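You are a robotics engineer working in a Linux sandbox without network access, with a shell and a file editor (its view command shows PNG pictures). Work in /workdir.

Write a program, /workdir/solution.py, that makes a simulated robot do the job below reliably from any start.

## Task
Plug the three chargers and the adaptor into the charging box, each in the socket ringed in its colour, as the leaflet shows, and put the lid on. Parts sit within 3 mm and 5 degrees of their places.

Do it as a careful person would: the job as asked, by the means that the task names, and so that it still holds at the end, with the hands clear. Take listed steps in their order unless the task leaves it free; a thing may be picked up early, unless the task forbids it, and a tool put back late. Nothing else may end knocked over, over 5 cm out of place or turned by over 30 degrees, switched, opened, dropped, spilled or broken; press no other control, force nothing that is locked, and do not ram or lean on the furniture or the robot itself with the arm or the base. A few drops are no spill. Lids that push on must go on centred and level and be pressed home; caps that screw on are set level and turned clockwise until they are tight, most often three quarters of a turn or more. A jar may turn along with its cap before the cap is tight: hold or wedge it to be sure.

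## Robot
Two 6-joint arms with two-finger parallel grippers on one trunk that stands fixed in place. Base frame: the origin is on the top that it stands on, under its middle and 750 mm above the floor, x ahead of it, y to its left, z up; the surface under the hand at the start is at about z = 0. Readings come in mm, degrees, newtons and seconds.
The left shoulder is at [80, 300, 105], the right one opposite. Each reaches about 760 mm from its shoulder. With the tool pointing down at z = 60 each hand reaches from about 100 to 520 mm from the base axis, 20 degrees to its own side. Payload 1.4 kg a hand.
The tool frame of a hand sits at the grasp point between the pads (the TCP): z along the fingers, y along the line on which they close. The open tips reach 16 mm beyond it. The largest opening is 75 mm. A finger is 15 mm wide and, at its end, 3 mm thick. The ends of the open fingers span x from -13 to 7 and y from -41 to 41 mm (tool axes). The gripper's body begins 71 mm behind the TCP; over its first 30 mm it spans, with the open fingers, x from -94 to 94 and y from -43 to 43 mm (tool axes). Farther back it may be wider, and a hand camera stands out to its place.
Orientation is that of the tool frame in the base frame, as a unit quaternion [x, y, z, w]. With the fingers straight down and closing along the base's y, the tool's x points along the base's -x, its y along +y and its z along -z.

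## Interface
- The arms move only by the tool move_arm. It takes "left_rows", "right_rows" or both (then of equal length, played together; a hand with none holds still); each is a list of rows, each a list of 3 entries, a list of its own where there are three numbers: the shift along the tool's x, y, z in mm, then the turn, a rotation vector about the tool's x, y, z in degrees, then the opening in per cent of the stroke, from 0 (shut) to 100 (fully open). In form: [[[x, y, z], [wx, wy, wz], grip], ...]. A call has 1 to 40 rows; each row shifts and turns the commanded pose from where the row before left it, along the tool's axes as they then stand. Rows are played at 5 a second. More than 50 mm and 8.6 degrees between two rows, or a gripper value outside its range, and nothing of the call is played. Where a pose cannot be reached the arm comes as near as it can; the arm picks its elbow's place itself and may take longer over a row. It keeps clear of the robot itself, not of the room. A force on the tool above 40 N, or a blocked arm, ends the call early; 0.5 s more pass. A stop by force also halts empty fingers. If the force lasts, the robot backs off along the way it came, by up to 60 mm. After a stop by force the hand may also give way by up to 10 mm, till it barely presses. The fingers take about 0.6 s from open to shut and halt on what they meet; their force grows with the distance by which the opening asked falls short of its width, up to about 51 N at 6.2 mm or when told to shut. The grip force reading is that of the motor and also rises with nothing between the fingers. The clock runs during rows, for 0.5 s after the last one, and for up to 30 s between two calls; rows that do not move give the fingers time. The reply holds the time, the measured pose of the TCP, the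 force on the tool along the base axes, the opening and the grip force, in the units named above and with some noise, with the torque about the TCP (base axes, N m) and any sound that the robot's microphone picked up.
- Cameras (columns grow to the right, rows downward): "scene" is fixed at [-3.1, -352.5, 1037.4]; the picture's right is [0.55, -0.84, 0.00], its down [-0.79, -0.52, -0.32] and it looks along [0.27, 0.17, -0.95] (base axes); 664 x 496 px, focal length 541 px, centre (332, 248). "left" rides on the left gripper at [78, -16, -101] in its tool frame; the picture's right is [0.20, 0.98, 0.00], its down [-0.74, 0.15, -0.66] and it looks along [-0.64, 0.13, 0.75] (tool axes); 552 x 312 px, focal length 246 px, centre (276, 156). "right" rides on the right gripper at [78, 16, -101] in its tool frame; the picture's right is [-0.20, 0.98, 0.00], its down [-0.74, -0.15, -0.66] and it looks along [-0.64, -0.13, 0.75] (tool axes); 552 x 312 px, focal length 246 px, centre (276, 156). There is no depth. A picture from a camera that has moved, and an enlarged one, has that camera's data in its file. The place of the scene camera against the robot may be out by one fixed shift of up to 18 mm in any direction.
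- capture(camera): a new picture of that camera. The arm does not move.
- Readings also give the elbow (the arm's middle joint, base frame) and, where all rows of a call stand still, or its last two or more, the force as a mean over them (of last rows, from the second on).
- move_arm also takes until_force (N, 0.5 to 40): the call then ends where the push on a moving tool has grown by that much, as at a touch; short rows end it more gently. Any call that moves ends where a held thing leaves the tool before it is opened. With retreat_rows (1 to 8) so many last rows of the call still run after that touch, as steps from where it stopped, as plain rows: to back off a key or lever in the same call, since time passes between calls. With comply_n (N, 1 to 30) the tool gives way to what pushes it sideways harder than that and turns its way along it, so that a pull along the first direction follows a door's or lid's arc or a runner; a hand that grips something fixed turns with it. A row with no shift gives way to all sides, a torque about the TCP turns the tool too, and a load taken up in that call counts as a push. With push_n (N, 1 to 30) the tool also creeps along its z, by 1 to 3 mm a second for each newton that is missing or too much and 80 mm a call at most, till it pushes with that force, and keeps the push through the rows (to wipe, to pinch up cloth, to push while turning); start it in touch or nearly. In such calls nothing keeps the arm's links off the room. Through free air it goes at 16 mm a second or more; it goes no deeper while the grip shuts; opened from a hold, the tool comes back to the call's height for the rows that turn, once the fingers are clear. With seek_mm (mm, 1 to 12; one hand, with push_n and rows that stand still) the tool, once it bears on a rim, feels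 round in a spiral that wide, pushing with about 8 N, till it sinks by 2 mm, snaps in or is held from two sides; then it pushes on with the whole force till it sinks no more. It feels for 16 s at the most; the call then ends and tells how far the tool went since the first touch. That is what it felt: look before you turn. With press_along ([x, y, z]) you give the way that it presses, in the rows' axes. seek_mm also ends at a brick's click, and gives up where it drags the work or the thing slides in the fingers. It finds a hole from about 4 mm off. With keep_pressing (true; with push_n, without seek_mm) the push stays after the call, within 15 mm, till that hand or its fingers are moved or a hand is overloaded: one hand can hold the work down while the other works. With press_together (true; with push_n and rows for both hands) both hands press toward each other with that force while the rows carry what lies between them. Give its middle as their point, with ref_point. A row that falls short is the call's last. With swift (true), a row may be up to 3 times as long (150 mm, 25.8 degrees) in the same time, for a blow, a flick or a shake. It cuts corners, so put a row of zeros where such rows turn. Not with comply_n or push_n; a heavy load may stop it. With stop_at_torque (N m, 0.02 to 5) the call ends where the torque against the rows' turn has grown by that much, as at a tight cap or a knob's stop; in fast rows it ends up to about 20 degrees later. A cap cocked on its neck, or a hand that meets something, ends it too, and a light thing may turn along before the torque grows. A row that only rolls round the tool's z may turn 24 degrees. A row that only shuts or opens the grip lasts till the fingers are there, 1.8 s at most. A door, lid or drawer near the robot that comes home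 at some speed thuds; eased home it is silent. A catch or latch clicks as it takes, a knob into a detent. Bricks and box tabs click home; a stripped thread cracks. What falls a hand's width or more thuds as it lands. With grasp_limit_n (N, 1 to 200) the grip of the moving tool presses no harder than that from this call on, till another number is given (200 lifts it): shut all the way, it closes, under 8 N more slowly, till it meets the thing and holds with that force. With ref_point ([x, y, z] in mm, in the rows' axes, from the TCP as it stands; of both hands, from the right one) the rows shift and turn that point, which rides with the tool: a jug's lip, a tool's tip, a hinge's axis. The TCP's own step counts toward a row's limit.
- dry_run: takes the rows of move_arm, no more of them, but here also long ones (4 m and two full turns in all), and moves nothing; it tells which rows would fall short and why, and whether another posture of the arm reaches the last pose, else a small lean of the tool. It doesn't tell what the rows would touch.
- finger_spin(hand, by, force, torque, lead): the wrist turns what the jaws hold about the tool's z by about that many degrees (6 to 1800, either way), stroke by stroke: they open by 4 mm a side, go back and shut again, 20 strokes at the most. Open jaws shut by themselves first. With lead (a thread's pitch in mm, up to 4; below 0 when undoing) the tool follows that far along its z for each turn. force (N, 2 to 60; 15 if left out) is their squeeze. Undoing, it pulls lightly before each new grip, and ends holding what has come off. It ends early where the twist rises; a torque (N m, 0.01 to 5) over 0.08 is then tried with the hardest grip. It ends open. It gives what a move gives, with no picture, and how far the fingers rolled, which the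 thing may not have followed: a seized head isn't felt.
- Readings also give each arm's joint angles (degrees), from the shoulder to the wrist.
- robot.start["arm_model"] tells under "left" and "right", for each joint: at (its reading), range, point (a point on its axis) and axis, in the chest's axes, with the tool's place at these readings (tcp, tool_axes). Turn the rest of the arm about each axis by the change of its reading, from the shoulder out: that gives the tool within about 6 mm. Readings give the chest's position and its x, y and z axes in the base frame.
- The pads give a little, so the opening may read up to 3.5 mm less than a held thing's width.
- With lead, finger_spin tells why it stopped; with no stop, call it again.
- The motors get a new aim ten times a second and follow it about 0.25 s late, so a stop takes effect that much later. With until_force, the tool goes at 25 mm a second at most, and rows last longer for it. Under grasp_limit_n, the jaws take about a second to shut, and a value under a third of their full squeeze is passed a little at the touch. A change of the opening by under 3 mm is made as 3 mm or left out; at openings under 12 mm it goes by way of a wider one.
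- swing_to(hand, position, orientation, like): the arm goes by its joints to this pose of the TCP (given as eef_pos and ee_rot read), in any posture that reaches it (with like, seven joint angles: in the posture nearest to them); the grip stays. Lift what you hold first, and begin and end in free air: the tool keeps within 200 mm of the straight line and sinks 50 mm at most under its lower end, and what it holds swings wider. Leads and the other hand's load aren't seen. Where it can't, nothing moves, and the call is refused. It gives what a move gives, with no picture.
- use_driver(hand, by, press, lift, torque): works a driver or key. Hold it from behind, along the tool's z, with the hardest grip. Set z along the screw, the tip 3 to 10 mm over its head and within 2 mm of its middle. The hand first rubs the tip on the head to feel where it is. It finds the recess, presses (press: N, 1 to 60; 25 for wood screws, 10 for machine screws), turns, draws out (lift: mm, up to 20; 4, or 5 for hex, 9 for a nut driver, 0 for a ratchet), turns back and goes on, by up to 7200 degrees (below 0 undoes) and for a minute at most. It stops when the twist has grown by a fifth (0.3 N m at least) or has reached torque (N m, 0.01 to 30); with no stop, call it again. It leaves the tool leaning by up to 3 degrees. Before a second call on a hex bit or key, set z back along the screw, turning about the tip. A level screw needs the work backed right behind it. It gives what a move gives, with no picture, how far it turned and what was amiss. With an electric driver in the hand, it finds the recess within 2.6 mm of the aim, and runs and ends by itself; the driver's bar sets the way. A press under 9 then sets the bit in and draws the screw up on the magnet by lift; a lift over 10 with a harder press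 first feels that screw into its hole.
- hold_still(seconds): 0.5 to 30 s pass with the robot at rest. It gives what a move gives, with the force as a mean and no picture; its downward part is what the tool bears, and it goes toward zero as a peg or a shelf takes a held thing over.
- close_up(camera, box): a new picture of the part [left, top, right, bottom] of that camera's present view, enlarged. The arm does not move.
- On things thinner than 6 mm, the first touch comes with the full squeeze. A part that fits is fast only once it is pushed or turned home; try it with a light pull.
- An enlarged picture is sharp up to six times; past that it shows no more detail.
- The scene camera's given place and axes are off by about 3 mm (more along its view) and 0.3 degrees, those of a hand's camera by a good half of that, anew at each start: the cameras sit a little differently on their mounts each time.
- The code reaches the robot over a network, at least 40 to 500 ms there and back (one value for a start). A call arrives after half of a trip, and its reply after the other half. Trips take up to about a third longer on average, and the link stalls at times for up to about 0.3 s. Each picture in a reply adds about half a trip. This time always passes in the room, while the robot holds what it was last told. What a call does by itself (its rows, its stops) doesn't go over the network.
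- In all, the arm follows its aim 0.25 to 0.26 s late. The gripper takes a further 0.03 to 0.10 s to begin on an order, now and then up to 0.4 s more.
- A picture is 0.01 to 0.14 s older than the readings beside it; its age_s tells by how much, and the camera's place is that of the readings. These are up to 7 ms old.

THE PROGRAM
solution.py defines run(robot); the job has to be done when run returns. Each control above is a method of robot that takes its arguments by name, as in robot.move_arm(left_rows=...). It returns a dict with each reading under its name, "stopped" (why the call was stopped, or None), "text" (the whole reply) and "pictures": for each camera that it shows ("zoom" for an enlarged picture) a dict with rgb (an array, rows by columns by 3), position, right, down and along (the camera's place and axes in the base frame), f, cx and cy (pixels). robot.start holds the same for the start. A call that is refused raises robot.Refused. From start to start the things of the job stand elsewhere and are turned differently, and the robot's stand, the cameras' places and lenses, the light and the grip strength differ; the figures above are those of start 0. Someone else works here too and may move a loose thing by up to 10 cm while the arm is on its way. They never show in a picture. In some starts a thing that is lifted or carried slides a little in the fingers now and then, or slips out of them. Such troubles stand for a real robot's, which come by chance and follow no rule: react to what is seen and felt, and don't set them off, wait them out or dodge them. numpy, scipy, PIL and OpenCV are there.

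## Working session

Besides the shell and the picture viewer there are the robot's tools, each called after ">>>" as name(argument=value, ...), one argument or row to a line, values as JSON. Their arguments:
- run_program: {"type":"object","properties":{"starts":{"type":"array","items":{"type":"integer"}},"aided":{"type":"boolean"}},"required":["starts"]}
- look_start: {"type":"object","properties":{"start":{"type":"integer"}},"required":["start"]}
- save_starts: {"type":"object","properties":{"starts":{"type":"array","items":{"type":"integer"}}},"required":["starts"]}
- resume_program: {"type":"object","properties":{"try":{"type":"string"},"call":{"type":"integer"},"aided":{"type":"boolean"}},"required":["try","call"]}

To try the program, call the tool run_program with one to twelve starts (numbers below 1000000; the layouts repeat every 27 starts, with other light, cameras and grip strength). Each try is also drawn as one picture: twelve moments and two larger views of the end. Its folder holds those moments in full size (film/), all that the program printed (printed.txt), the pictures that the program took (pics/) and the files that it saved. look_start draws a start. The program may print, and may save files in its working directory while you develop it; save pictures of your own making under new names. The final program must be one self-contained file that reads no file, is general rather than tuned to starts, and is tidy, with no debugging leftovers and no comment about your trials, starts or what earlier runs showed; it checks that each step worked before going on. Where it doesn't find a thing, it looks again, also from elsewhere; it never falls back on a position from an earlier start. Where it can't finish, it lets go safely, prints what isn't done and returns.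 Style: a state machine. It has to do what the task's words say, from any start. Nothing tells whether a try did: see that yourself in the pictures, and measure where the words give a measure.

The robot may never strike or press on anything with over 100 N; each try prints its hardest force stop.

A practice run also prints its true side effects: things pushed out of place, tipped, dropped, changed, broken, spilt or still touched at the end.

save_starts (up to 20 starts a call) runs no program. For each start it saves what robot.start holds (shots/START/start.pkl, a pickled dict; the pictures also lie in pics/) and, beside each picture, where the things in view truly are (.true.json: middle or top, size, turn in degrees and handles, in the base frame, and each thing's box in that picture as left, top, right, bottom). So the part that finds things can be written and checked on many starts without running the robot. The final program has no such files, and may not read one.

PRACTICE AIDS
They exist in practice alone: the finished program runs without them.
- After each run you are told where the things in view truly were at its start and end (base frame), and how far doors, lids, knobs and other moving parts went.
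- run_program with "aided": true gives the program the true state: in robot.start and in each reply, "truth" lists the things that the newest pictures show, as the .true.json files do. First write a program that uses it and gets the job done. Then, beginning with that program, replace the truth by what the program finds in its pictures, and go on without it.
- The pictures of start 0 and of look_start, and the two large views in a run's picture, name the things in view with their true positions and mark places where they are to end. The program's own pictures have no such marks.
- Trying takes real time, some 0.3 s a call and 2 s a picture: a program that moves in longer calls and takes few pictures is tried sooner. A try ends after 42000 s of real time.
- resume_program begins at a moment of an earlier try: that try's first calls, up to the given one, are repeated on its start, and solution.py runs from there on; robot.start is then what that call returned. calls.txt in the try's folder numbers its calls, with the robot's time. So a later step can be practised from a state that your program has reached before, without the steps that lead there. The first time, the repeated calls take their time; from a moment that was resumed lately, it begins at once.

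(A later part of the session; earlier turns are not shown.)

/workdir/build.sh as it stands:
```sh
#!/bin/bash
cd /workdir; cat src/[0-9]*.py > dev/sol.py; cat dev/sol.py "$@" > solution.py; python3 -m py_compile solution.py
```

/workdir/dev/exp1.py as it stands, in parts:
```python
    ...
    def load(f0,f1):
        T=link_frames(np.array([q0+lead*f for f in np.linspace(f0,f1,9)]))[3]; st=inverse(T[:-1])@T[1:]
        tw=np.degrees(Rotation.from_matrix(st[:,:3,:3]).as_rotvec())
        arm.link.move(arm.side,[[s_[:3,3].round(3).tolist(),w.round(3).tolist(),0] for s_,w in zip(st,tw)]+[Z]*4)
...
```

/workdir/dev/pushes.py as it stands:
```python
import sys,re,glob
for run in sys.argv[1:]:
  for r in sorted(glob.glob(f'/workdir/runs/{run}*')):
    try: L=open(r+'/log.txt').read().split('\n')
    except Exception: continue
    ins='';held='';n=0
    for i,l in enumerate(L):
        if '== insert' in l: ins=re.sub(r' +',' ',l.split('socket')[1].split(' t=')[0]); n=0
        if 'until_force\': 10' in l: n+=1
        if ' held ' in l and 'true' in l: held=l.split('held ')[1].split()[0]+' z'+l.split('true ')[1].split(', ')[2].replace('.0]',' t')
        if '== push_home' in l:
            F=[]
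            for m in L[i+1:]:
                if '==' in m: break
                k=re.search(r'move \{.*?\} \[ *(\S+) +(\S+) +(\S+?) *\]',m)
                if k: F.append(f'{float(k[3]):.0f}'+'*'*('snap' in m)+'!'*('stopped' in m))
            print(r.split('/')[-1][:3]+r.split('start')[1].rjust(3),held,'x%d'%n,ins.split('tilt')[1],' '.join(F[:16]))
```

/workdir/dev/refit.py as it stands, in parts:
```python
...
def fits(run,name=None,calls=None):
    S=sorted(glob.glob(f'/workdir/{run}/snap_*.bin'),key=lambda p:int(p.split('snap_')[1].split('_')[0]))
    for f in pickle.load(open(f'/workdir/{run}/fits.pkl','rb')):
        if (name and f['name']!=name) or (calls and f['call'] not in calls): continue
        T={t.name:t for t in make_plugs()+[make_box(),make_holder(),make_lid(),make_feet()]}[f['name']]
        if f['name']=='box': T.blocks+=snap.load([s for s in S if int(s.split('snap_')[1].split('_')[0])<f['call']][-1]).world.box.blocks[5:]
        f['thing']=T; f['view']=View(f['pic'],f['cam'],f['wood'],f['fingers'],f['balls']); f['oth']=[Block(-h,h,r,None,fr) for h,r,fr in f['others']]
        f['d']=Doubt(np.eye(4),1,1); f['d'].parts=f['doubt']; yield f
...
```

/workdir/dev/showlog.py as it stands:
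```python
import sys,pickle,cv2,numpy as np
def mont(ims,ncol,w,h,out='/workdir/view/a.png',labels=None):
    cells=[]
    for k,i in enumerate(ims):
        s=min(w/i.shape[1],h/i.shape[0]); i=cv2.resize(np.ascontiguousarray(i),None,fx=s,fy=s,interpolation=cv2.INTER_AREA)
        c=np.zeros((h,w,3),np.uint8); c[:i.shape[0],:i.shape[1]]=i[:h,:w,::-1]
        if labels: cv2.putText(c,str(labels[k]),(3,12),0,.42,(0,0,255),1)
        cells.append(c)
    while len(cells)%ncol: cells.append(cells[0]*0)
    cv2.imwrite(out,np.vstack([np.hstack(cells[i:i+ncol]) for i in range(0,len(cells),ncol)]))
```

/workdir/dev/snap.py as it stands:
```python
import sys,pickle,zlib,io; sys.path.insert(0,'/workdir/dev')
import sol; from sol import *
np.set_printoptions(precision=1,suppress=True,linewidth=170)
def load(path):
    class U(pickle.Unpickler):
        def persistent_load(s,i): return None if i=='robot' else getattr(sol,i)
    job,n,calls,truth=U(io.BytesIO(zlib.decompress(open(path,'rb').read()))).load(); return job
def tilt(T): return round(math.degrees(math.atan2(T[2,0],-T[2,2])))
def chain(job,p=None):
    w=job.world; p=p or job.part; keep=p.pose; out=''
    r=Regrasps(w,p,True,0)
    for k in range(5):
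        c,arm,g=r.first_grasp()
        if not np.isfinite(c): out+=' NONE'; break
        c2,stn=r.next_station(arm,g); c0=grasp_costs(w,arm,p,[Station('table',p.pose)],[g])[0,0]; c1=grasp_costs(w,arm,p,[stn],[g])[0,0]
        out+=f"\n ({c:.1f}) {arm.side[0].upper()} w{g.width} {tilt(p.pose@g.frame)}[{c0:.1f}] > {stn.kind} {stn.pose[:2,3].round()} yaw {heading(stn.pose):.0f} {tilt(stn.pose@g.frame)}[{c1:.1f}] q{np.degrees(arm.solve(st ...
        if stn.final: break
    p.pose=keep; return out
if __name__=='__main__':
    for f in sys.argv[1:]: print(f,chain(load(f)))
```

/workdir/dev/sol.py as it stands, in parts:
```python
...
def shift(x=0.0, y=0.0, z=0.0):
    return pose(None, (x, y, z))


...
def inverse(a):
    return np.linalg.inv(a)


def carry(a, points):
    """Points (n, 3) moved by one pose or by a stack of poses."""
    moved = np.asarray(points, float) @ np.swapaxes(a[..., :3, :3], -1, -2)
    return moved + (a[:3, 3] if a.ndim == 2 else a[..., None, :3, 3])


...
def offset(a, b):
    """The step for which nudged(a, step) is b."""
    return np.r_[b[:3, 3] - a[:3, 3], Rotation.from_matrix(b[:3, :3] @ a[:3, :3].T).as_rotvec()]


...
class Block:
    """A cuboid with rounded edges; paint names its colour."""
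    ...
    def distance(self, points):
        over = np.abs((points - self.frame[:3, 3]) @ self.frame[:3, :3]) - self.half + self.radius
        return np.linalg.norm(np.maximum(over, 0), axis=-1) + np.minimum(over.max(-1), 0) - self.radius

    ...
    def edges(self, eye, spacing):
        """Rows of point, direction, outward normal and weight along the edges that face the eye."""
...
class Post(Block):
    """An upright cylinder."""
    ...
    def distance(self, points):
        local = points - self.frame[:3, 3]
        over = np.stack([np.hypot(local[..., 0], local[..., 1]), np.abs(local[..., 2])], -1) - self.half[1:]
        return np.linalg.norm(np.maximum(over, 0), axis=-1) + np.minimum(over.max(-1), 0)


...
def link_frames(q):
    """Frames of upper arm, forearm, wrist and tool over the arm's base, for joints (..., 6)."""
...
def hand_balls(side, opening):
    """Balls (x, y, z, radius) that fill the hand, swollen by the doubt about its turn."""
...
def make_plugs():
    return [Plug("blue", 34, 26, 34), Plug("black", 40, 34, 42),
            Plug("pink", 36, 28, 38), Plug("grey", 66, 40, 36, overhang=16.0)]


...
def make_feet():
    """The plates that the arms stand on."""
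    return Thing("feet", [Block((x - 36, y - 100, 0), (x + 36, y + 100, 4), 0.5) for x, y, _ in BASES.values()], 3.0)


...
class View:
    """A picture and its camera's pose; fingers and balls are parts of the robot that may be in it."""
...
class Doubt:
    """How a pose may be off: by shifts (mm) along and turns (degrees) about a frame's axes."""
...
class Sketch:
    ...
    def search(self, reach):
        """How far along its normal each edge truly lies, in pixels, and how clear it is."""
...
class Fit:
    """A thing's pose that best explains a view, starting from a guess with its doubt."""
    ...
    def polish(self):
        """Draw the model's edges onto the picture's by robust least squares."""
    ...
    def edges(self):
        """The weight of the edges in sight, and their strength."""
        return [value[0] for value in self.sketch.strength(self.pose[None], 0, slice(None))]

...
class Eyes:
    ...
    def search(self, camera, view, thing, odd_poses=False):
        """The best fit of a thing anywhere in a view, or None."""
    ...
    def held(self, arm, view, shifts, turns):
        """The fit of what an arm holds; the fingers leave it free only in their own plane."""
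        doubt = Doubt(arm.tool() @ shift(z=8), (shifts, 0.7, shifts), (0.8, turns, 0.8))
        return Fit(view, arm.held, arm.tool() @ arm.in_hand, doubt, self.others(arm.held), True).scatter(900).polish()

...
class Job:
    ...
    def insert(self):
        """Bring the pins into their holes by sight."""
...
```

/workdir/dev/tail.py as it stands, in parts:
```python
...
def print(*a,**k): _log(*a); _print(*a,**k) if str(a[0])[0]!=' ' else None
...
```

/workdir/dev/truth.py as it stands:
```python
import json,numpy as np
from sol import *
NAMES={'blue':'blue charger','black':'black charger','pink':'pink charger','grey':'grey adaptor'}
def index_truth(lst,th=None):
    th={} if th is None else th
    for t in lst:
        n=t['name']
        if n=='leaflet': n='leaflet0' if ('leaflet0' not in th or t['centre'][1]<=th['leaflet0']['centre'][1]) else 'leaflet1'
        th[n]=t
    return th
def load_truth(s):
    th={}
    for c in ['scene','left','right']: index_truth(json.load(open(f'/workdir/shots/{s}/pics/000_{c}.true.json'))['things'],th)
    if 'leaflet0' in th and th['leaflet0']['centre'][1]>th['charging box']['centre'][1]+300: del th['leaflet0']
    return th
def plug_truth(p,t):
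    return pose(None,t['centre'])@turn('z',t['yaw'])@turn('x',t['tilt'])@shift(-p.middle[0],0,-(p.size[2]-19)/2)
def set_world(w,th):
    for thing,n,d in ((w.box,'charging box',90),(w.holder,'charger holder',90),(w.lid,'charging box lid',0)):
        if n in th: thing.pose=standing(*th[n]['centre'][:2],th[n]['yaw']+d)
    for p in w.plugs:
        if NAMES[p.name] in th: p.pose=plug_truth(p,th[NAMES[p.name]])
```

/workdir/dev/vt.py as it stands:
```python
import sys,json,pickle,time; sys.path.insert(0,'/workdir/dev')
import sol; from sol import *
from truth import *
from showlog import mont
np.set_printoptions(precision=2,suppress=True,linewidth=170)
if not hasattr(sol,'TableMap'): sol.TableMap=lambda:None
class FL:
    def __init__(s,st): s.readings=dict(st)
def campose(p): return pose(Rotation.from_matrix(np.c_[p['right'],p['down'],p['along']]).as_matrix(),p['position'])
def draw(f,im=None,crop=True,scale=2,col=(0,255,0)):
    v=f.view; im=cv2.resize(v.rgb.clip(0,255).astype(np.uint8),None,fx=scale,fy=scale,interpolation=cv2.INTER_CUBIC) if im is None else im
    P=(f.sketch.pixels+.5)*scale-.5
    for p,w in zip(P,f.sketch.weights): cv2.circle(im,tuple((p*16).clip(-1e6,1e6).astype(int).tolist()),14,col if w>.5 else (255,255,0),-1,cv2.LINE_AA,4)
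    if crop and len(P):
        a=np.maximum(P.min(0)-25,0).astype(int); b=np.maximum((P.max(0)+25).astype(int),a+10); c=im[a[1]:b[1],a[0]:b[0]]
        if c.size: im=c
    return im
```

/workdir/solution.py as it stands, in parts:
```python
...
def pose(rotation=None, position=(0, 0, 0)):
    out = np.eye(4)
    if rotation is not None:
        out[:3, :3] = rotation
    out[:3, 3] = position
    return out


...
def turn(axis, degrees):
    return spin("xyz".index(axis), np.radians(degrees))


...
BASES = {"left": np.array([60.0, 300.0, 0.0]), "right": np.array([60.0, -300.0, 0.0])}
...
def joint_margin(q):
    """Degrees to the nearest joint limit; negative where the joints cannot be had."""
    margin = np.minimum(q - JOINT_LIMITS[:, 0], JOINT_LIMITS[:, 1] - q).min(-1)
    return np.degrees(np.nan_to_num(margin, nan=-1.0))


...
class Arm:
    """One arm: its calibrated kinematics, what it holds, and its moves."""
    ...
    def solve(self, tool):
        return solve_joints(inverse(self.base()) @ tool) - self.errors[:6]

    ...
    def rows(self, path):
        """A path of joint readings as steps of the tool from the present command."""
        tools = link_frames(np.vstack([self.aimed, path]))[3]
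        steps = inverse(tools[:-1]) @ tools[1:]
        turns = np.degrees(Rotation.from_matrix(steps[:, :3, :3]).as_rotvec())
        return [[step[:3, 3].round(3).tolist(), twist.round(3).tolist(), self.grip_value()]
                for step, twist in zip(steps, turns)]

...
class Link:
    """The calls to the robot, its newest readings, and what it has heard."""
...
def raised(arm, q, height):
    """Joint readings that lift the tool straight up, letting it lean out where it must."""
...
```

```bash
cd /workdir; cat dev/refit.py; ls -la runs/03*/fits.pkl runs/027*/fits.pkl; python3 dev/pushes.py 031 027; grep -h "dry" runs/031_start2/log.txt | head -5; grep -h "dry" runs/031_start8/log.txt | head -5
```

```text
import sys,glob; sys.path.insert(0,'/workdir/dev')
from vt import *
import snap,sol
np.set_printoptions(precision=1,suppress=True,linewidth=170)
def fits(run,name=None,calls=None):
    S=sorted(glob.glob(f'/workdir/{run}/snap_*.bin'),key=lambda p:int(p.split('snap_')[1].split('_')[0]))
    for f in pickle.load(open(f'/workdir/{run}/fits.pkl','rb')):
        if (name and f['name']!=name) or (calls and f['call'] not in calls): continue
        T={t.name:t for t in make_plugs()+[make_box(),make_holder(),make_lid(),make_feet()]}[f['name']]
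        if f['name']=='box': T.blocks+=snap.load([s for s in S if int(s.split('snap_')[1].split('_')[0])<f['call']][-1]).world.box.blocks[5:]
        f['thing']=T; f['view']=View(f['pic'],f['cam'],f['wood'],f['fingers'],f['balls']); f['oth']=[Block(-h,h,r,None,fr) for h,r,fr in f['others']]
        f['d']=Doubt(np.eye(4),1,1); f['d'].parts=f['doubt']; yield f
def again(f,tries=900): return Fit(f['view'],f['thing'],f['start'],f['d'],f['oth'],f['held']).scatter(tries).polish()
def err(f,P):
    t=f['truth']; th=f['thing']
    if t is None: return None
    return carry(P,(th.middle[0],0,(th.size[2]-19)/2))-t['centre'] if isinstance(th,Plug) else np.r_[P[:3,3]-np.array(t['centre'])*[1,1,0],(heading(P)-t['yaw']+45)%90-45]
if __name__=='__main__':
    ims=[];lab=[]
    for f in fits(sys.argv[1],sys.argv[2],[int(c) for c in sys.argv[3:]]):
        g=again(f); print(f['call'],'old',err(f,f['pose']),'new',err(f,g.pose),'m%.2f'%g.merit,np.round(g.edges(),2).tolist()); ims.append(draw(g,crop=False)); lab.append(f['call'])
    mont(ims[-6:],2,690,390,labels=lab[-6:])
-rw-r--r-- 1 agent agent  98766103 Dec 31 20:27 runs/027_start0/fits.pkl
-rw-r--r-- 1 agent agent 120528336 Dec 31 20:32 runs/027_start2/fits.pkl
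-rw-r--r-- 1 agent agent  73221536 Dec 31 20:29 runs/027_start4/fits.pkl
-rw-r--r-- 1 agent agent  46365787 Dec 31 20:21 runs/027_start5/fits.pkl
-rw-r--r-- 1 agent agent  98761515 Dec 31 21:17 runs/031_start0/fits.pkl
-rw-r--r-- 1 agent agent 125562667 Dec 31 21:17 runs/031_start13/fits.pkl
-rw-r--r-- 1 agent agent 605848467 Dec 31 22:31 runs/031_start2/fits.pkl
-rw-r--r-- 1 agent agent 104001352 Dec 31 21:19 runs/031_start5/fits.pkl
-rw-r--r-- 1 agent agent 182365173 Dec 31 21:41 runs/031_start8/fits.pkl
-rw-r--r-- 1 agent agent 124218241 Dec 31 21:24 runs/031_start9/fits.pkl
031  0 blue z55 t 4 x1  -14 q[ 51. 14. 11. 57. -10. 50.] 12 20 25 33 37 16 23 29 36 9 17 22*
031  0 black z54 t 1 x1  -14 q[45. 6. 22. 53. -9. 43.] 10 15 22*
031  0 pink z54 t 3 x1  -14 q[37. -2. 29. 53. -8. 36.] 12 19 22 27*
031  0 grey z52 t 0 x1  -22 q[ 19. -9. 36. 58. 22. -70.] 11 14*
031 13 blue z54 t 4 x1  -14 q[ 20. -15. 40. 50. -6. 19.] 10 18 25 31 36 14 19 26 32 35 12 18 23 30 35*
031 13 black z52 t 2 x1  -17 q[ 5. -20. 44. 48. -1. 4.] 14 21 21 23*
031 13 pink z52 t 0 x1  -14 q[-10. -17. 41. 51. 2. -10.] 11 15 19*
031 13 grey z50 t 1 x1  -11 q[ -22. -8. 34. 66. 8. -113.] 12 18 22*
031  2 blue z53 t 4 x2  -14 q[ 22. -22. 46. 57. -5. 18.] 12 19 26 32 37 14 20 23*
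031  2 black z54 t 1 x1  -10 q[ 6. -20. 44. 61. -1. 1.] 16 23 28 30 31 31 31 31 31 30 31 10 18 20 20 20
031  5 blue z50 t 2 x1  -28 q[-38. -18. 44. 42. 16. -36.] 14 21 26 31 36 11 18 23 29 36 10 17 22 28 34*
031  5 black z57 t 1 x1  -14 q[-40. 0. 26. 54. 7. -42.] 15 21*
031  5 pink z57 t 4 x1  -14 q[ 60. 33. -16. 67. -12. 60.] 12 20 25 32 34 10 17*
031  5 grey z52 t 1 x1  -22 q[-51. 12. 14. 47. -14. 35.] 10 17 21*
031  8 blue z56 t 4 x2  -14 q[ 53. 13. 13. 54. -11. 52.] 12 18 23 32 35 12 19 25 29*
031  8 black z54 t 1 x1  -14 q[46. 5. 23. 50. -9. 45.] 11 19 23*
031  9 blue z54 t 4 x1  -14 q[ 17. -13. 39. 52. -3. 20.] 13 20 26 33 37 14 20 26 32 36 12 14 17* 10
031  9 black z54 t 1 x1  -17 q[ 4. -17. 43. 49. -0. 7.] 11 18 20*
031  9 pink z57 t 4 x1  -14 q[-10. -15. 41. 51. 3. -6.] 11 16 15 14 14 16 14 18 23 28 28 29 29 28 29 28
031  9 pink z60 t 4 x1  -18 q[-10. -19. 44. 48. 1. -5.] 15 16 16 17 16 17 16 16 22 27 29 30 29 30 29 28
031  9 pink z50 t 2 x1  -24 q[ -2. -20. 44. 68. -23. 94.] 13 21 25 32 34*
031  9 grey z49 t 0 x1  -14 q[ -30. -17. 41. 72. 14. -110.] 12 15*
027  2 blue z53 t 4 x1  -14 q[ 22. -22. 46. 57. -6. 18.] 11 17 24 30 31*
027  4 blue z48 t 2 x1  -15 q[-33. -8. 34. 51. 10. -32.] 13 18 22*
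027  4 black z58 t 2 x1  -25 q[ 65. 40. -24. 66. -21. 62.] 15 21*
027  4 pink z56 t 4 x1  -14 q[ 58. 34. -16. 69. -12. 58.] 10 18 25 30 37 15 21 26 32 36 14 21*
027  4 grey z51 t 2 x2  -27 q[-51. 10. 18. 41. -15. 36.] 18 22*
027  5 blue z51 t 1 x1  -29 q[-38. -18. 45. 41. 17. -36.] 10 18 20*
[225]    dry right hand would fall short: row 8 (row 8: the arm would meet the robot's body; short by 86.0 mm and 0.0 degrees; no clear posture reaches the last po
[375]    dry right hand would fall short: row 8 (row 8: the arm would meet the robot's body; short by 75.0 mm and 0.0 degrees; no clear posture reaches the last po
```

```bash
cd /workdir/dev; cat > heldset.py <<'EOF'
from vt import *
import glob
out=[]
TH={t.name:t for t in make_plugs()}
for run in ['027_start4','031_start0','031_start13','031_start5','031_start9','031_start8']:
    L=pickle.load(open(f'/workdir/runs/{run}/fits.pkl','rb'))
    ref=None
    for i,f in enumerate(L):
        if f['name'] not in TH: continue
        if not f['held']: ref=None; stood=f['pose'][2,2]>0.99; continue
        tool=f['doubt'][0][0]@shift(z=-8)
        if ref is None: ref=inverse(tool)@f['start']; seq=(run,f['call']); n=0
        if out and out[-1]['call']==f['call'] and out[-1]['run']==run: continue
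        n+=1
        if n>5 or not stood: continue
        out.append(dict(run=run,call=f['call'],seq=seq,n=n,name=f['name'],stood=stood,ref=ref,tool=tool,pic=f['pic'],cam=f['cam'],wood=f['wood'],fingers=f['fingers'],balls=f['balls'],others=f['others'],truth=f['truth']))
    del L
pickle.dump(out,open('/tmp/held.pkl','wb')); print(len(out))
EOF
cat > heldtest.py <<'EOF'
from vt import *
import collections
np.set_printoptions(precision=1,suppress=True,linewidth=170)
H=pickle.load(open('/tmp/held.pkl','rb'))
def one(h,change=lambda p:None,sig=(2,4)):
    p={t.name:t for t in make_plugs()}[h['name']]; change(p)
    view=View(h['pic'],h['cam'],h['wood'],h['fingers'],h['balls'])
    d=Doubt(h['tool']@shift(z=8),(sig[0],0.7,sig[0]),(0.8,sig[1],0.8))
    return Fit(view,p,h['tool']@h['ref'],d,[Block(-a,a,r,None,fr) for a,r,fr in h['others']],True).polish().polish()
def test(label,change=lambda p:None,sig=(2,4)):
    R=collections.defaultdict(list)
    for h in H:
        if h['n'] not in (2,4): continue
        f=one(h,change,sig); p=f.thing
        new=inverse(h['tool'])@f.pose; o=offset(h['ref'],new); tip=carry(new,(0,0,-19))-carry(h['ref'],(0,0,-19)); mid=carry(new,p.middle)-carry(h['ref'],p.middle)
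        R[(h['name'],'W' if abs(h['ref'][1,0])>0.7 else 'T')].append(np.r_[np.degrees(o[3:]),mid,tip[0],f.edges()[1]*10])
    print(label)
    for k in sorted(R):
        a=np.array(R[k]); m=np.median(a,0); print('  ',k,len(a),'rot',m[:3],'mid',m[3:6],'tipx %.1f st %.1f'%tuple(m[6:]),'mad',1.5*np.median(np.abs(a-m),0)[[1,6]],flush=True)
def radius(r):
    def c(p): p.blocks[0].radius=r
    return c
if __name__=='__main__':
    test('now')
    old=Block.edges
    def noinner(s,eye,sp):
        r=old(s,eye,sp); return r[r[:,9]==1]
    Block.edges=noinner
    test('no inner'); test('no inner r3.5',radius(3.5)); test('no inner r1.5',radius(1.5))
EOF
time python3 heldset.py && time timeout 500 python3 heldtest.py
```

```text
115
now
   ('black', 'W') 12 rot [ 0.2  0.3 -0.2] mid [-0.8 -0.2  0.1] tipx -0.7 st 7.6 mad [0.6 0.3]
   ('blue', 'W') 12 rot [-0.1  0.6 -0.1] mid [-0.5  0.1  1.3] tipx -0.2 st 8.3 mad [0.8 1.2]
   ('grey', 'T') 10 rot [-0.   0.5 -0.2] mid [-0.3 -0.2  0.5] tipx -0.1 st 7.9 mad [0.3 0.4]
   ('pink', 'T') 2 rot [-0.1  2.2  0.3] mid [ 0.3 -0.5  0. ] tipx 1.6 st 8.0 mad [0.1 0.2]
   ('pink', 'W') 10 rot [-0.1  0.5 -0.2] mid [-0.2  0.1  0.1] tipx -0.1 st 7.9 mad [1.  1.3]
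no inner
   ('black', 'W') 12 rot [ 0.2 -0.2 -0.1] mid [-0.6 -0.1  0.2] tipx -0.7 st 7.6 mad [1.1 1.1]
   ('blue', 'W') 12 rot [-0.1 -2.4  0. ] mid [-0.7 -0.1  1.2] tipx -2.0 st 8.4 mad [1.1 1.4]
   ('grey', 'T') 10 rot [ 0.   0.1 -0.1] mid [-0.5 -0.1  0.8] tipx -0.4 st 8.2 mad [0.4 0.4]
   ('pink', 'T') 2 rot [-0.1  0.9  0.2] mid [ 0.1 -0.5  0.4] tipx 0.6 st 8.8 mad [0.9 0.8]
   ('pink', 'W') 10 rot [-0.2 -0.8 -0.1] mid [-0.3  0.1  0.1] tipx -0.7 st 8.2 mad [1.2 1.7]
no inner r3.5
   ('black', 'W') 12 rot [ 0.1  0.3 -0.1] mid [ 0.5  0.  -1.2] tipx 0.5 st 7.6 mad [0.8 0.8]
   ('blue', 'W') 12 rot [-0.1 -0.5 -0.1] mid [ 0.  -0.1 -0.1] tipx -0.3 st 8.5 mad [0.7 0.9]
   ('grey', 'T') 10 rot [ 0.   0.1 -0.1] mid [ 0.1 -0.  -0.2] tipx -0.0 st 8.2 mad [0.7 0.8]
   ('pink', 'T') 2 rot [-0.  -0.1  0.3] mid [ 1.  -0.5 -0.8] tipx 1.0 st 8.6 mad [0.2 0.3]
   ('pink', 'W') 10 rot [-0.3 -0.2 -0.4] mid [ 0.5  0.1 -0.9] tipx 0.4 st 8.2 mad [0.9 1.1]
no inner r1.5
   ('black', 'W') 12 rot [ 0.4 -0.7 -0.1] mid [-1.5 -0.1  1.3] tipx -2.0 st 7.4 mad [1.8 1.7]
   ('blue', 'W') 12 rot [ 0.2 -1.5 -0. ] mid [-1.2 -0.   1.9] tipx -2.2 st 8.2 mad [3.9 2.7]
   ('grey', 'T') 10 rot [ 0.   0.4 -0.1] mid [-1.2 -0.2  1.3] tipx -0.7 st 8.2 mad [0.6 0.4]
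   ('pink', 'T') 2 rot [-0.3  2.5  0.2] mid [-0.7 -0.6  1.3] tipx 0.8 st 8.6 mad [0.9 0.9]
   ('pink', 'W') 10 rot [-0.2 -1.6  0.1] mid [-0.7  0.1  0.9] tipx -1.9 st 7.8 mad [1.6 1.5]
real	0m2.600s
user	0m0.648s
sys	0m0.510s

real	0m8.964s
user	0m9.035s
sys	0m0.132s
```

```bash
cd /workdir/dev; cat > /tmp/t.py <<'EOF'
import sys; sys.path.insert(0,'/workdir/dev')
from heldtest import *
test('inner r3.5',radius(3.5)); test('inner r3',radius(3.0))
old=Block.edges
def noinner(s,eye,sp):
    r=old(s,eye,sp); return r[r[:,9]==1]
Block.edges=noinner
test('no inner r3',radius(3.0)); test('no inner r4',radius(4.0))
ims=[];lab=[]
seen=set()
for h in H:
    k=(h['name'],abs(h['ref'][1,0])>0.7)
    if h['n']==4 and k not in seen or (h['n']==4 and h['name']=='blue' and len(ims)<6 and h['run']=='031_start13'):
        seen.add(k); f=one(h,radius(3.5)); ims.append(draw(f,crop=False)); lab.append(h['run']+' '+str(h['call']))
mont(ims[:6],2,800,452,labels=lab[:6])
EOF
python3 /tmp/t.py; grep -n "def mont" -A12 vt.py
```

```text
inner r3.5
   ('black', 'W') 12 rot [ 0.1  0.4 -0.1] mid [ 0.5  0.  -1.2] tipx 0.4 st 7.7 mad [0.5 0.6]
   ('blue', 'W') 12 rot [-0.1  0.2 -0.1] mid [ 0.1 -0.  -0.1] tipx 0.0 st 8.3 mad [0.9 0.8]
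   ('grey', 'T') 10 rot [ 0.   0.1 -0. ] mid [ 0.1 -0.  -0.2] tipx 0.0 st 7.9 mad [0.5 0.4]
   ('pink', 'T') 2 rot [0.1 1.  0.3] mid [ 1.2 -0.4 -1.1] tipx 1.8 st 7.6 mad [1.3 1. ]
   ('pink', 'W') 10 rot [-0.3  0.3 -0.4] mid [ 0.4  0.1 -0.8] tipx 0.7 st 7.5 mad [0.5 1.1]
inner r3
   ('black', 'W') 12 rot [ 0.2  0.3 -0.2] mid [-0.  -0.  -0.8] tipx -0.2 st 7.6 mad [0.6 0.5]
   ('blue', 'W') 12 rot [-0.1  0.4  0. ] mid [-0.3  0.1  0.6] tipx -0.2 st 8.3 mad [0.9 1.1]
   ('grey', 'T') 10 rot [ 0.   0.1 -0.1] mid [-0.2 -0.1  0.3] tipx -0.1 st 7.9 mad [0.3 0.4]
   ('pink', 'T') 2 rot [-0.   1.1  0.3] mid [ 0.6 -0.5 -0.4] tipx 1.3 st 7.8 mad [1.4 1.1]
   ('pink', 'W') 10 rot [-0.3  0.3 -0.4] mid [ 0.1  0.1 -0.5] tipx 0.2 st 7.8 mad [0.8 0.9]
no inner r3
   ('black', 'W') 12 rot [ 0.2 -0.  -0.1] mid [-0.1 -0.  -0.7] tipx -0.3 st 7.5 mad [0.5 0.4]
   ('blue', 'W') 12 rot [ 0.  -1.3 -0.1] mid [-0.5 -0.1  0.6] tipx -1.2 st 8.5 mad [0.8 0.8]
   ('grey', 'T') 10 rot [-0.   0.1 -0.1] mid [-0.2 -0.1  0.3] tipx -0.3 st 8.3 mad [0.4 0.6]
   ('pink', 'T') 2 rot [-0.1  0.1  0.2] mid [ 0.5 -0.5 -0.1] tipx 0.6 st 8.8 mad [0.4 0.4]
   ('pink', 'W') 10 rot [-0.4 -0.8 -0.1] mid [ 0.1  0.  -0.3] tipx -0.4 st 8.2 mad [0.5 1. ]
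no inner r4
   ('black', 'W') 12 rot [ 0.   0.6 -0.1] mid [ 0.9  0.  -1.9] tipx 1.2 st 7.6 mad [0.8 1.1]
   ('blue', 'W') 12 rot [-0.1 -0.2 -0.1] mid [ 0.6 -0.  -1.1] tipx 0.4 st 8.4 mad [0.6 1. ]
   ('grey', 'T') 10 rot [ 0.   0.1 -0.1] mid [ 0.6 -0.2 -0.8] tipx 0.4 st 8.1 mad [0.4 0.8]
   ('pink', 'T') 2 rot [-0.  -0.2  0.4] mid [ 1.6 -0.4 -1.5] tipx 1.4 st 8.3 mad [0. 0.]
   ('pink', 'W') 10 rot [-0.3  0.3 -0.3] mid [ 1.   0.2 -1.6] tipx 1.3 st 8.1 mad [0.9 0.7]
```

```bash
cd /workdir; cp solution.py /tmp/solution_keep.py; cat > dev/exp5.py <<'EOF'

def run(robot):
    import pickle
    link=Link(robot); arm=Arm(link,'right'); rng=np.random.default_rng(1); out=[]
    base=BASES['right']
    while len(out)<420:
        az=rng.uniform(-60,100); yaw=rng.choice([0,0,0,45,-45,90,-90])+rng.uniform(-20,20); tilt=rng.uniform(-35,50); z=rng.choice([rng.uniform(-25,40),rng.uniform(10,110)])
        def tool(r): return pose(None,base)@turn('z',az)@shift(r,0,z)@turn('z',yaw)@turn('y',180+tilt)
        rs=np.arange(250,60,-5.0)[:37]
        Q=arm.solve(np.array([tool(r) for r in rs]))
        ok=joint_margin(Q)>1
        n=len(ok) if ok.all() else int(np.argmin(ok))
        if n<12: continue
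        up=raised(arm,Q[0],190)[-1]
        path=np.vstack([(arm.aimed+up)/2,up,Q[:n]])
        try: t=robot.dry_run(right_rows=arm.rows(path))['text']
        except robot.Refused as e: t='refused '+str(e)
        out.append((Q[:n],t))
    pickle.dump(out,open('guard.pkl','wb'))
    for q,t in out[:4]: print(len(q),t[:260])
EOF
./build.sh dev/exp5.py; tail -3 solution.py
```

```text
        out.append((Q[:n],t))
    pickle.dump(out,open('guard.pkl','wb'))
    for q,t in out[:4]: print(len(q),t[:260])
```

>>> run_program(
  starts=[2],
  aided=true,
)

```text
start 2: the program ran to its end; ended at 204 s after 420 calls; force stops 0; side effects: none; picture: runs/032_start2/film.png
truly, at the start (base frame, mm): blue charger middle [277.0, -638.0, 13.0], turned 63.0 degrees; black charger middle [156.0, -498.0, 17.0], turned -98.0 degrees; pink charger middle [1.0, -572.0, 14.0], turned -163.0 degrees; grey adaptor middle [354.0, -307.0, 20.0], turned -57.0 degrees; charging box lid middle [257.0, -83.0, 18.0], turned -7.0 degrees; leaflet middle [510.0, 290.0, 133.0], turned -90.0 degrees; leaflet middle [544.0, -280.0, 133.0], turned -90.0 degrees; charging box middle [220.0, -320.0, 41.0], turned -90.0 degrees; camera body middle [287.0, 134.0, 18.0], turned -78.0 degrees; camera bracket middle [306.0, 488.0, 9.0], turned -96.0 degrees; battery cover middle [300.0, 50.0, 8.0], turned -105.0 degrees; steel thumb nut middle [175.0, 150.0, 8.0], turned 90.0 degrees; charging box cord middle [493.0, -548.0, 21.0]; charger holder middle [264.0, -553.0, 14.0], turned -90.0 degrees; camera battery middle [180.0, 60.0, 14.0], turned -15.0 degrees
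truly, at the end (base frame, mm): blue charger middle [277.0, -638.0, 13.0], turned 63.0 degrees; black charger middle [156.0, -498.0, 17.0], turned -98.0 degrees; pink charger middle [1.0, -572.0, 14.0], turned -163.0 degrees; grey adaptor middle [354.0, -307.0, 20.0], turned -57.0 degrees; charging box lid middle [257.0, -83.0, 18.0], turned -7.0 degrees; leaflet middle [510.0, 290.0, 133.0], turned -90.0 degrees; leaflet middle [544.0, -280.0, 133.0], turned -90.0 degrees; charging box middle [220.0, -320.0, 41.0], turned -90.0 degrees; camera body middle [287.0, 134.0, 18.0], turned -78.0 degrees; camera bracket middle [306.0, 488.0, 9.0], turned -96.0 degrees; battery cover middle [300.0, 50.0, 8.0], turned -105.0 degrees; steel thumb nut middle [175.0, 150.0, 8.0], turned 90.0 degrees; charging box cord middle [493.0, -548.0, 21.0]; charger holder middle [264.0, -553.0, 14.0], turned -90.0 degrees; camera battery middle [180.0, 60.0, 14.0], turned -15.0 degrees
37 right hand would fall short: row 32, 33, 34, 35, 36, 37, 38, 39 (row 32: the arm would meet the robot's body; short by 5.0 mm and 0.0 degrees; no clear posture reaches the last pose from here)
33 right hand would fall short: row 5, 6, 7, 8, 9, 10, 11, 12, 13, 14, 15, 16, 17, 18, 19, 20, 21, 22, 23, 24, 25, 26, 27, 28, 29, 30, 31, 32, 33, 34, 35 (row 5: the arm would meet the robot's body; short by 5.0 mm and 0.0 degrees; no clear posture reaches the la
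37 right hand would fall short: row 28, 29, 30, 31, 32, 33, 34, 35, 36, 37, 38, 39 (row 28: the arm would meet the robot's body; short by 6.0 mm and 0.0 degrees; no clear posture reaches the last pose from here)
37 right hand would fall short: row 32, 33, 34, 35, 36, 37, 38, 39 (row 32: the arm would meet the robot's body; short by 7.0 mm and 0.0 degrees; no clear posture reaches the last pose from here)
```

```bash
cd /workdir/dev; cat > guard.py <<'EOF'
import sys,re,pickle; sys.path.insert(0,'/workdir/dev')
from sol import *
np.set_printoptions(precision=1,suppress=True,linewidth=190)
D=pickle.load(open('/workdir/runs/032_start2/guard.pkl','rb'))
import collections
print(collections.Counter(re.sub(r'[\d.]+','#',t.split('(row')[1])[:60] if '(row' in t else t[:40] for q,t in D))
B=[];FREE=[]
for Q,t in D:
    m=re.search(r"\(row (\d+): the arm would meet the robot's body",t)
    if m and int(m[1])>3: k=int(m[1])-3; B.append((Q[k]+Q[k-1])/2)
    elif 'short' not in t: FREE.append(Q[-1])
B=np.array(B);FREE=np.array(FREE); print(len(B),len(FREE))
base=pose(None,BASES['right'])
if __name__=='__main__':
    T=base@link_frames(B)[3]
    hb=hand_balls('right',75); 
    P=carry(T,hb[:,:3]); plate=make_feet().blocks[1]
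    dp=plate.distance(P)-hb[:,3]; dq=np.hypot(P[...,0]-60,P[...,1]+300)-hb[:,3]
    for i in np.argsort(dp.min(1))[::6]:
        a,b=dp[i].argmin(),dq[i].argmin()
        print(np.degrees(B[i]).round(),T[i,:3,3].round(),'plate %.0f'%dp[i,a],hb[a,:3].round(),'post %.0f'%dq[i,b],hb[b,:3].round(),'z %.0f'%P[i,b,2])
EOF
python3 guard.py
```

```text
Counter({" #: the arm would meet the robot's body; short by # mm and #": 408, 'every row is in reach': 12})
366 12
[-96.  25.  49.  55.  20.  23.] [ 123. -393.  -25.] plate -10 [ -2. -46. -42.] post 68 [  5. -39.  14.] z -32
[-43.  19.  45.  65.   2.   2.] [ 124. -352.    2.] plate -5 [  5. -40.   3.] post 69 [  88.   18. -112.] z 145
[44. 16. 55. 43. 33. 49.] [  62. -133.  -21.] plate 0 [-16. -48. -54.] post 104 [ -4. -48. -54.] z 18
[44. 11. 47. 60. 24. 36.] [  81. -154.   14.] plate 3 [-15. -40.   3.] post 101 [ -2. -46. -42.] z 47
[ 70.  15.  41.  67. -12. -18.] [ 145. -211.   18.] plate 5 [-15.  40.   3.] post 83 [  88.   18. -112.] z 160
[ 82. -15.  67.   7.  -8.  13.] [108. -67. -24.] plate 6 [  88.   18. -112.] post 99 [  88.   18. -112.] z 24
[ 66. -23.  57.  53.  10. -73.] [ 133. -166.   15.] plate 8 [-3. 40.  9.] post 91 [ -4.  48. -64.] z 78
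[-47. -29.  59.  59. -20.  86.] [ 142. -410.   22.] plate 10 [ -6. -39.  14.] post 75 [ -4. -48. -64.] z 84
[40. 14. 43. 65. -4. -6.] [ 148. -247.   10.] plate 12 [ 5. 39. 14.] post 65 [  88.   18. -112.] z 152
[-49.  16.  43.  63.  -4.  -7.] [ 116. -392.    0.] plate 13 [  5. -40.   9.] post 69 [  88.   18. -112.] z 142
[ 66. -16.  50.  59.  -2. -31.] [ 140. -195.   33.] plate 14 [-2. 39. 14.] post 55 [  88.   18. -112.] z 152
[73.  2. 44. 67.  1.  2.] [  88. -196.   31.] plate 15 [ 5. 39. 14.] post 55 [  88.   18. -112.] z 169
[  2. -25.  67.  51.  -3. -47.] [ 150. -338.  -11.] plate 16 [  2.  43. -21.] post 46 [ -4.  48. -54.] z 43
[-46. -26.  60.  54.   7. -72.] [ 138. -413.    9.] plate 18 [ 5. 40.  3.] post 77 [ -4.  48. -64.] z 73
[  5. -18.  61.  61. -23. -56.] [ 150. -391.   31.] plate 19 [-2. 39. 14.] post 60 [-15.  48. -64.] z 82
[  65.  -12.   52.   64.   30. -115.] [  79. -139.   19.] plate 19 [ 5. 40.  9.] post 101 [-50.  48. -64.] z 100
[ 44. -14.  52.  58.   1.  11.] [ 135. -210.   23.] plate 21 [ 5. 39. 14.] post 44 [  88.   18. -112.] z 145
[  7. -42.  73.  26.  -7.  11.] [ 237. -291.    1.] plate 22 [  88.   18. -112.] post 40 [  88.   18. -112.] z 46
[ 55. -24.  54.  65.   2.  21.] [  93. -214.   40.] plate 24 [  5. -39.  14.] post 50 [  88.   18. -112.] z 161
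[  6.   9.  47.  70. -15. -19.] [ 145. -348.   32.] plate 25 [ 5. 39. 14.] post 55 [ 5. 39. 14.] z 24
[-25. -31.  63.  59.   7. -94.] [ 163. -375.    9.] plate 25 [ 5. 40.  3.] post 63 [-39.  48. -64.] z 77
[  3.  -4.  51.  68. -12. -25.] [ 144. -350.   36.] plate 26 [ 5. 39. 14.] post 49 [  88.   18. -112.] z 176
[ 73. -26.  55.  52.  11. -50.] [ 108. -150.   31.] plate 27 [ 5. 39. 14.] post 86 [  88.   18. -112.] z 118
[-39. -30.  62.  56.  -8.  77.] [ 169. -365.   11.] plate 28 [-21. -40.  -4.] post 67 [ -4. -48. -64.] z 75
[-42. -20.  61.  50. -12.  95.] [ 179. -396.  -10.] plate 30 [-33. -43. -21.] post 90 [-39. -48. -64.] z 61
[-57.  -8.  55.  63.  18.  40.] [ 173. -333.   29.] plate 32 [-78. -48. -54.] post 67 [ -4. -48. -54.] z 76
[-40. -23.  63.  50.   3.  85.] [ 199. -348.   -4.] plate 33 [-78. -48. -54.] post 81 [-39. -48. -64.] z 58
[ 10. -27.  57.  63.   6.  66.] [ 163. -224.   37.] plate 34 [  5. -39.  14.] post 67 [ -4. -48. -64.] z 100
[16. -5. 48. 67.  3.  8.] [ 144. -260.   33.] plate 34 [ 5. 39. 14.] post 44 [  88.   18. -112.] z 169
[ 94. -54.  60.  63. -17.  38.] [  75. -189.   56.] plate 36 [  5. -39.  14.] post 42 [ -44.    0. -170.] z 227
[-7.  3. 46. 68.  2.  3.] [ 152. -304.   30.] plate 39 [  5. -39.  14.] post 50 [  88.   18. -112.] z 170
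[ -5. -47.  66.  59.  31. -68.] [ 175. -259.   25.] plate 42 [ 5. 40.  3.] post 53 [ -44.    0. -170.] z 191
[-14. -39.  61.  57. -24.  64.] [ 178. -360.   32.] plate 43 [  5. -39.  14.] post 67 [ -4. -48. -64.] z 91
[ 18. -32.  56.  66.  23. -87.] [ 176. -235.   43.] plate 45 [ 2. 39. 14.] post 69 [ -4.  48. -64.] z 103
[18. 10. 48. 56.  2.  5.] [ 159. -258.  -12.] plate 47 [ 5. 40.  9.] post 61 [  88.   18. -112.] z 127
[ 72. -15.  57.  27.   5. -13.] [124. -92.  -1.] plate 48 [  88.   18. -112.] post 74 [  88.   18. -112.] z 72
[-10. -30.  60.  58.  -7.  72.] [ 187. -302.   20.] plate 49 [  5. -40.   9.] post 67 [ -4. -48. -64.] z 84
[-51. -19.  58.  46.   3. -32.] [ 143. -422.    3.] plate 52 [ 4. 40. -4.] post 52 [  88.   18. -112.] z 105
[-43. -16.  43.  71.   0.   1.] [ 147. -379.   70.] plate 54 [  5. -39.  14.] post 29 [  88.   18. -112.] z 193
[ 36. -39.  64.  30.  -5.   8.] [ 229. -188.   39.] plate 56 [  88.   18. -112.] post 56 [  88.   18. -112.] z 80
[-43. -14.  57.  39.  -1.   8.] [ 184. -413.   -5.] plate 58 [  2. -43. -21.] post 55 [  88.   18. -112.] z 93
[-13. -17.  55.  55.   0.  13.] [ 181. -317.   18.] plate 60 [  5. -39.  14.] post 45 [  88.   18. -112.] z 132
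[-38.  -8.  48.  51.  -0.  -1.] [ 184. -397.   14.] plate 63 [  5. -39.  14.] post 54 [  88.   18. -112.] z 129
[ -0. -19.  45.  77.  -6. -23.] [ 146. -335.   78.] plate 64 [ 5. 39. 14.] post 28 [  88.   18. -112.] z 208
[-50. -14.  50.  47.  -0.   2.] [ 173. -431.   21.] plate 65 [  5. -40.   9.] post 56 [  88.   18. -112.] z 123
[-25. -33.  54.  70.   3.  86.] [ 192. -305.   58.] plate 68 [ -6. -39.  14.] post 65 [-39. -48. -64.] z 120
[ 17. -40.  53.  67. -13.  51.] [ 173. -268.   67.] plate 69 [  5. -39.  14.] post 62 [ -4. -48. -64.] z 129
[ 34. -21.  42.  76.  -1. -10.] [ 151. -253.   87.] plate 71 [ 5. 39. 14.] post 7 [  88.   18. -112.] z 209
[-39. -11.  47.  52.   0.  -2.] [ 189. -407.   26.] plate 72 [  5. -39.  14.] post 56 [  88.   18. -112.] z 135
[ 50. -37.  47.  77. -21.  81.] [ 152. -220.   88.] plate 75 [  5. -39.  14.] post 58 [ -4. -48. -64.] z 149
[-50. -33.  46.  78.   3.  64.] [ 162. -348.   91.] plate 76 [ -6. -39.  14.] post 53 [ -4. -48. -64.] z 155
[ 16. -20.  42.  76.  -2. -12.] [ 161. -286.   85.] plate 76 [ 5. 39. 14.] post 11 [  88.   18. -112.] z 209
[-37. -18.  41.  85.   2.   6.] [ 123. -335.  101.] plate 80 [ -6. -39.  14.] post 22 [  88.   18. -112.] z 235
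[-16.  -7.  46.  59.  -3. -19.] [ 189. -361.   26.] plate 81 [ 5. 39. 14.] post 54 [  88.   18. -112.] z 150
[-55. -30.  42.  84.   1.  10.] [ 110. -353.  105.] plate 84 [ -6. -39.  14.] post 20 [  88.   18. -112.] z 226
[ 49. -37.  43.  82.   9. -82.] [ 146. -228.  104.] plate 86 [ 2. 39. 14.] post 52 [-15.  48. -64.] z 170
[ 84. -35.  42.  77.   2. -16.] [  78. -199.  109.] plate 88 [ 5. 39. 14.] post -4 [  88.   18. -112.] z 210
[ 31. -39.  57.  52.  -8.  21.] [ 190. -229.   49.] plate 91 [ 5. 40.  9.] post 50 [  88.   18. -112.] z 122
[ 21. -41.  49.  62.  14. -34.] [ 191. -233.   92.] plate 94 [ 5. 39. 14.] post 34 [  88.   18. -112.] z 158
[ -5. -26.  55.  50.   7. -31.] [ 217. -317.   32.] plate 99 [ 5. 40.  3.] post 51 [  88.   18. -112.] z 123
[-47. -35.  44.  59.   1.  -2.] [ 175. -422.  102.] plate 107 [  5. -39.  14.] post 25 [  88.   18. -112.] z 173
```

```bash
cd /workdir/dev; cat > /tmp/g2.py <<'EOF'
import sys; sys.path.insert(0,'/workdir/dev')
from guard import *
hb=hand_balls('right',75)
T=base@link_frames(B)[3]; P=carry(T,hb[:,:3]); R=hb[:,3]
def clear(P,x,R=R):
    plate=Block((60-x[0],-300-x[1],-200),(60+x[0],-300+x[1],x[2]),x[7]).distance(P) if 0 else Block((60-x[0],-300-x[1],x[8]),(60+x[0],-300+x[1],x[2]),abs(x[7])).distance(P)
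    p1=Post(shift(60,-300,0),x[3],x[4]).distance(P)
    p2=Post(shift(60,-300,0),x[5],x[6]).distance(P)
    return np.stack([(d-R).min(1) for d in (plate,p1,p2)],1)
def show(x,name):
    c=clear(P,x); d=c.min(1); print(name,np.round(x),'pct',np.percentile(d,[2,10,25,50,75,90,98]),np.bincount(c.argmin(1)))
    return c
show(np.array([48,112,16,64,70,52,140,12,-12.]),'now')
for x0 in ([48,112,30,75,100,52,170,12,-12.],[55,120,30,85,130,60,190,20,-20.]):
    r=least_squares(lambda x:clear(P,x).min(1),x0,loss='soft_l1',f_scale=3,diff_step=0.02); c=show(r.x,'fit')
d=c.min(1)
for i in list(np.argsort(d)[:10])+list(np.argsort(d)[-14:]):
    print(np.degrees(B[i]).round(),T[i,:3,3].round(),c[i],'cam',P[i,-1].round())
EOF
python3 /tmp/g2.py
```

```text
Counter({" #: the arm would meet the robot's body; short by # mm and #": 408, 'every row is in reach': 12})
366 12
now [ 48. 112.  16.  64.  70.  52. 140.  12. -12.] pct [-21.7 -11.9  -3.7   2.9   9.4  16.7  33. ] [ 91 131 144]
fit [450. 484.  47.  55. 138.  28. 188. 429.  54.] pct [-14.   -7.5  -4.2   0.    3.2   6.6   9.6] [192 154  20]
fit [ 50. 107.   2. -26.  -7.  59. 179.  -2. 204.] pct [-23.9 -14.1  -7.3  -0.4   9.2  27.8  46.1] [  0   0 366]
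[ 30. -30.  45.  61.   5. -17.] [ 196. -221.   85.] [108.8 172.  -29. ] cam [ 107. -293.  171.]
[-9. 16. 64. 48. 21. 25.] [ 102. -229.  -24.] [ 96.1  54.3 -28.2] cam [ 121. -222.  118.]
[-10.  17.  49.  70.  14.  13.] [ 121. -261.   28.] [119.6  62.7 -27.8] cam [ 150. -257.  168.]
[-47. -35.  44.  59.   1.  -2.] [ 175. -422.  102.] [111.4 173.1 -27.2] cam [ 100. -322.  173.]
[ 15. -30.  47.  63.   5. -26.] [ 199. -269.   76.] [110.4 163.9 -26.1] cam [ 107. -327.  169.]
[ 21. -41.  49.  62.  14. -34.] [ 191. -233.   92.] [107.2 163.7 -25. ] cam [ 107. -328.  158.]
[ 10. -41.  46.  63.  -2.   4.] [ 206. -277.  105.] [133.4 172.  -24.9] cam [  80. -270.  175.]
[ 64. -20.  43.  63.   0.  -1.] [ 126. -168.   68.] [105.7 179.8 -24.2] cam [  70. -245.  176.]
[ 45. -52.  49.  78. -19.  49.] [ 139. -251.   99.] [100.2 134.5 -23.3] cam [  15. -220.  165.]
[ 30. -49.  49.  66.  24. -44.] [ 153. -199.  106.] [ 98.8 159.6 -23.1] cam [ 110. -328.  153.]
[ 79. -20.  55.  56.   4. -98.] [ 125. -140.   21.] [ 85.2 150.3  42.6] cam [ 219. -163.  127.]
[ 78. -20.  55.  56.   5. -99.] [ 124. -140.   18.] [ 85.8 149.4  42.8] cam [ 220. -163.  122.]
[-63.  -7.  54.  50.   5.  33.] [ 154. -401.   -2.] [ 90.5 129.5  43.3] cam [ 179. -333.  122.]
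[44. 16. 55. 43. 33. 49.] [  62. -133.  -21.] [111.4 132.   44.7] cam [  71. -116.  121.]
[ 46. -28.  70.  23. -22.  39.] [ 218. -190.  -10.] [101.3 137.3  45.6] cam [  82. -177.   36.]
[-83.   8.  52.  49.  18.  43.] [ 156. -419.  -15.] [106.6 134.1  45.7] cam [ 189. -406.  124.]
[ 73. -20.  56.  50.  13. -75.] [ 112. -141.    9.] [ 94.4 147.7  46.3] cam [ 198. -214.   98.]
[-74.  -5.  53.  51.   6.  35.] [ 138. -419.   -1.] [ 94.6 132.5  47. ] cam [ 177. -362.  124.]
[ 84.  -2.  34.  53.   1. -15.] [ 93. -75.  47.] [129.8 201.7  49.8] cam [  89. -174.  151.]
[  70.  -15.   56.   51.   16. -100.] [ 115. -136.   -2.] [ 93.6 150.   51. ] cam [ 225. -176.   80.]
[ 86.  -8.  51.  53.  -7. -52.] [ 124. -151.   12.] [ 99.8 147.   51.8] cam [ 165. -211.  136.]
[ 94.   1.  49.  54. -19. -52.] [ 135. -145.   14.] [107.8 156.3  58.5] cam [ 157. -179.  152.]
[ 96.  -4.  26.  70.  -6. -72.] [ 93. -65.  97.] [132.3 239.5 118.9] cam [163. -98. 218.]
[ 90.  18.  44.  41. -34. -68.] [186. -87. -13.] [142.8 208.5 122. ] cam [ 186. -106.  129.]
```

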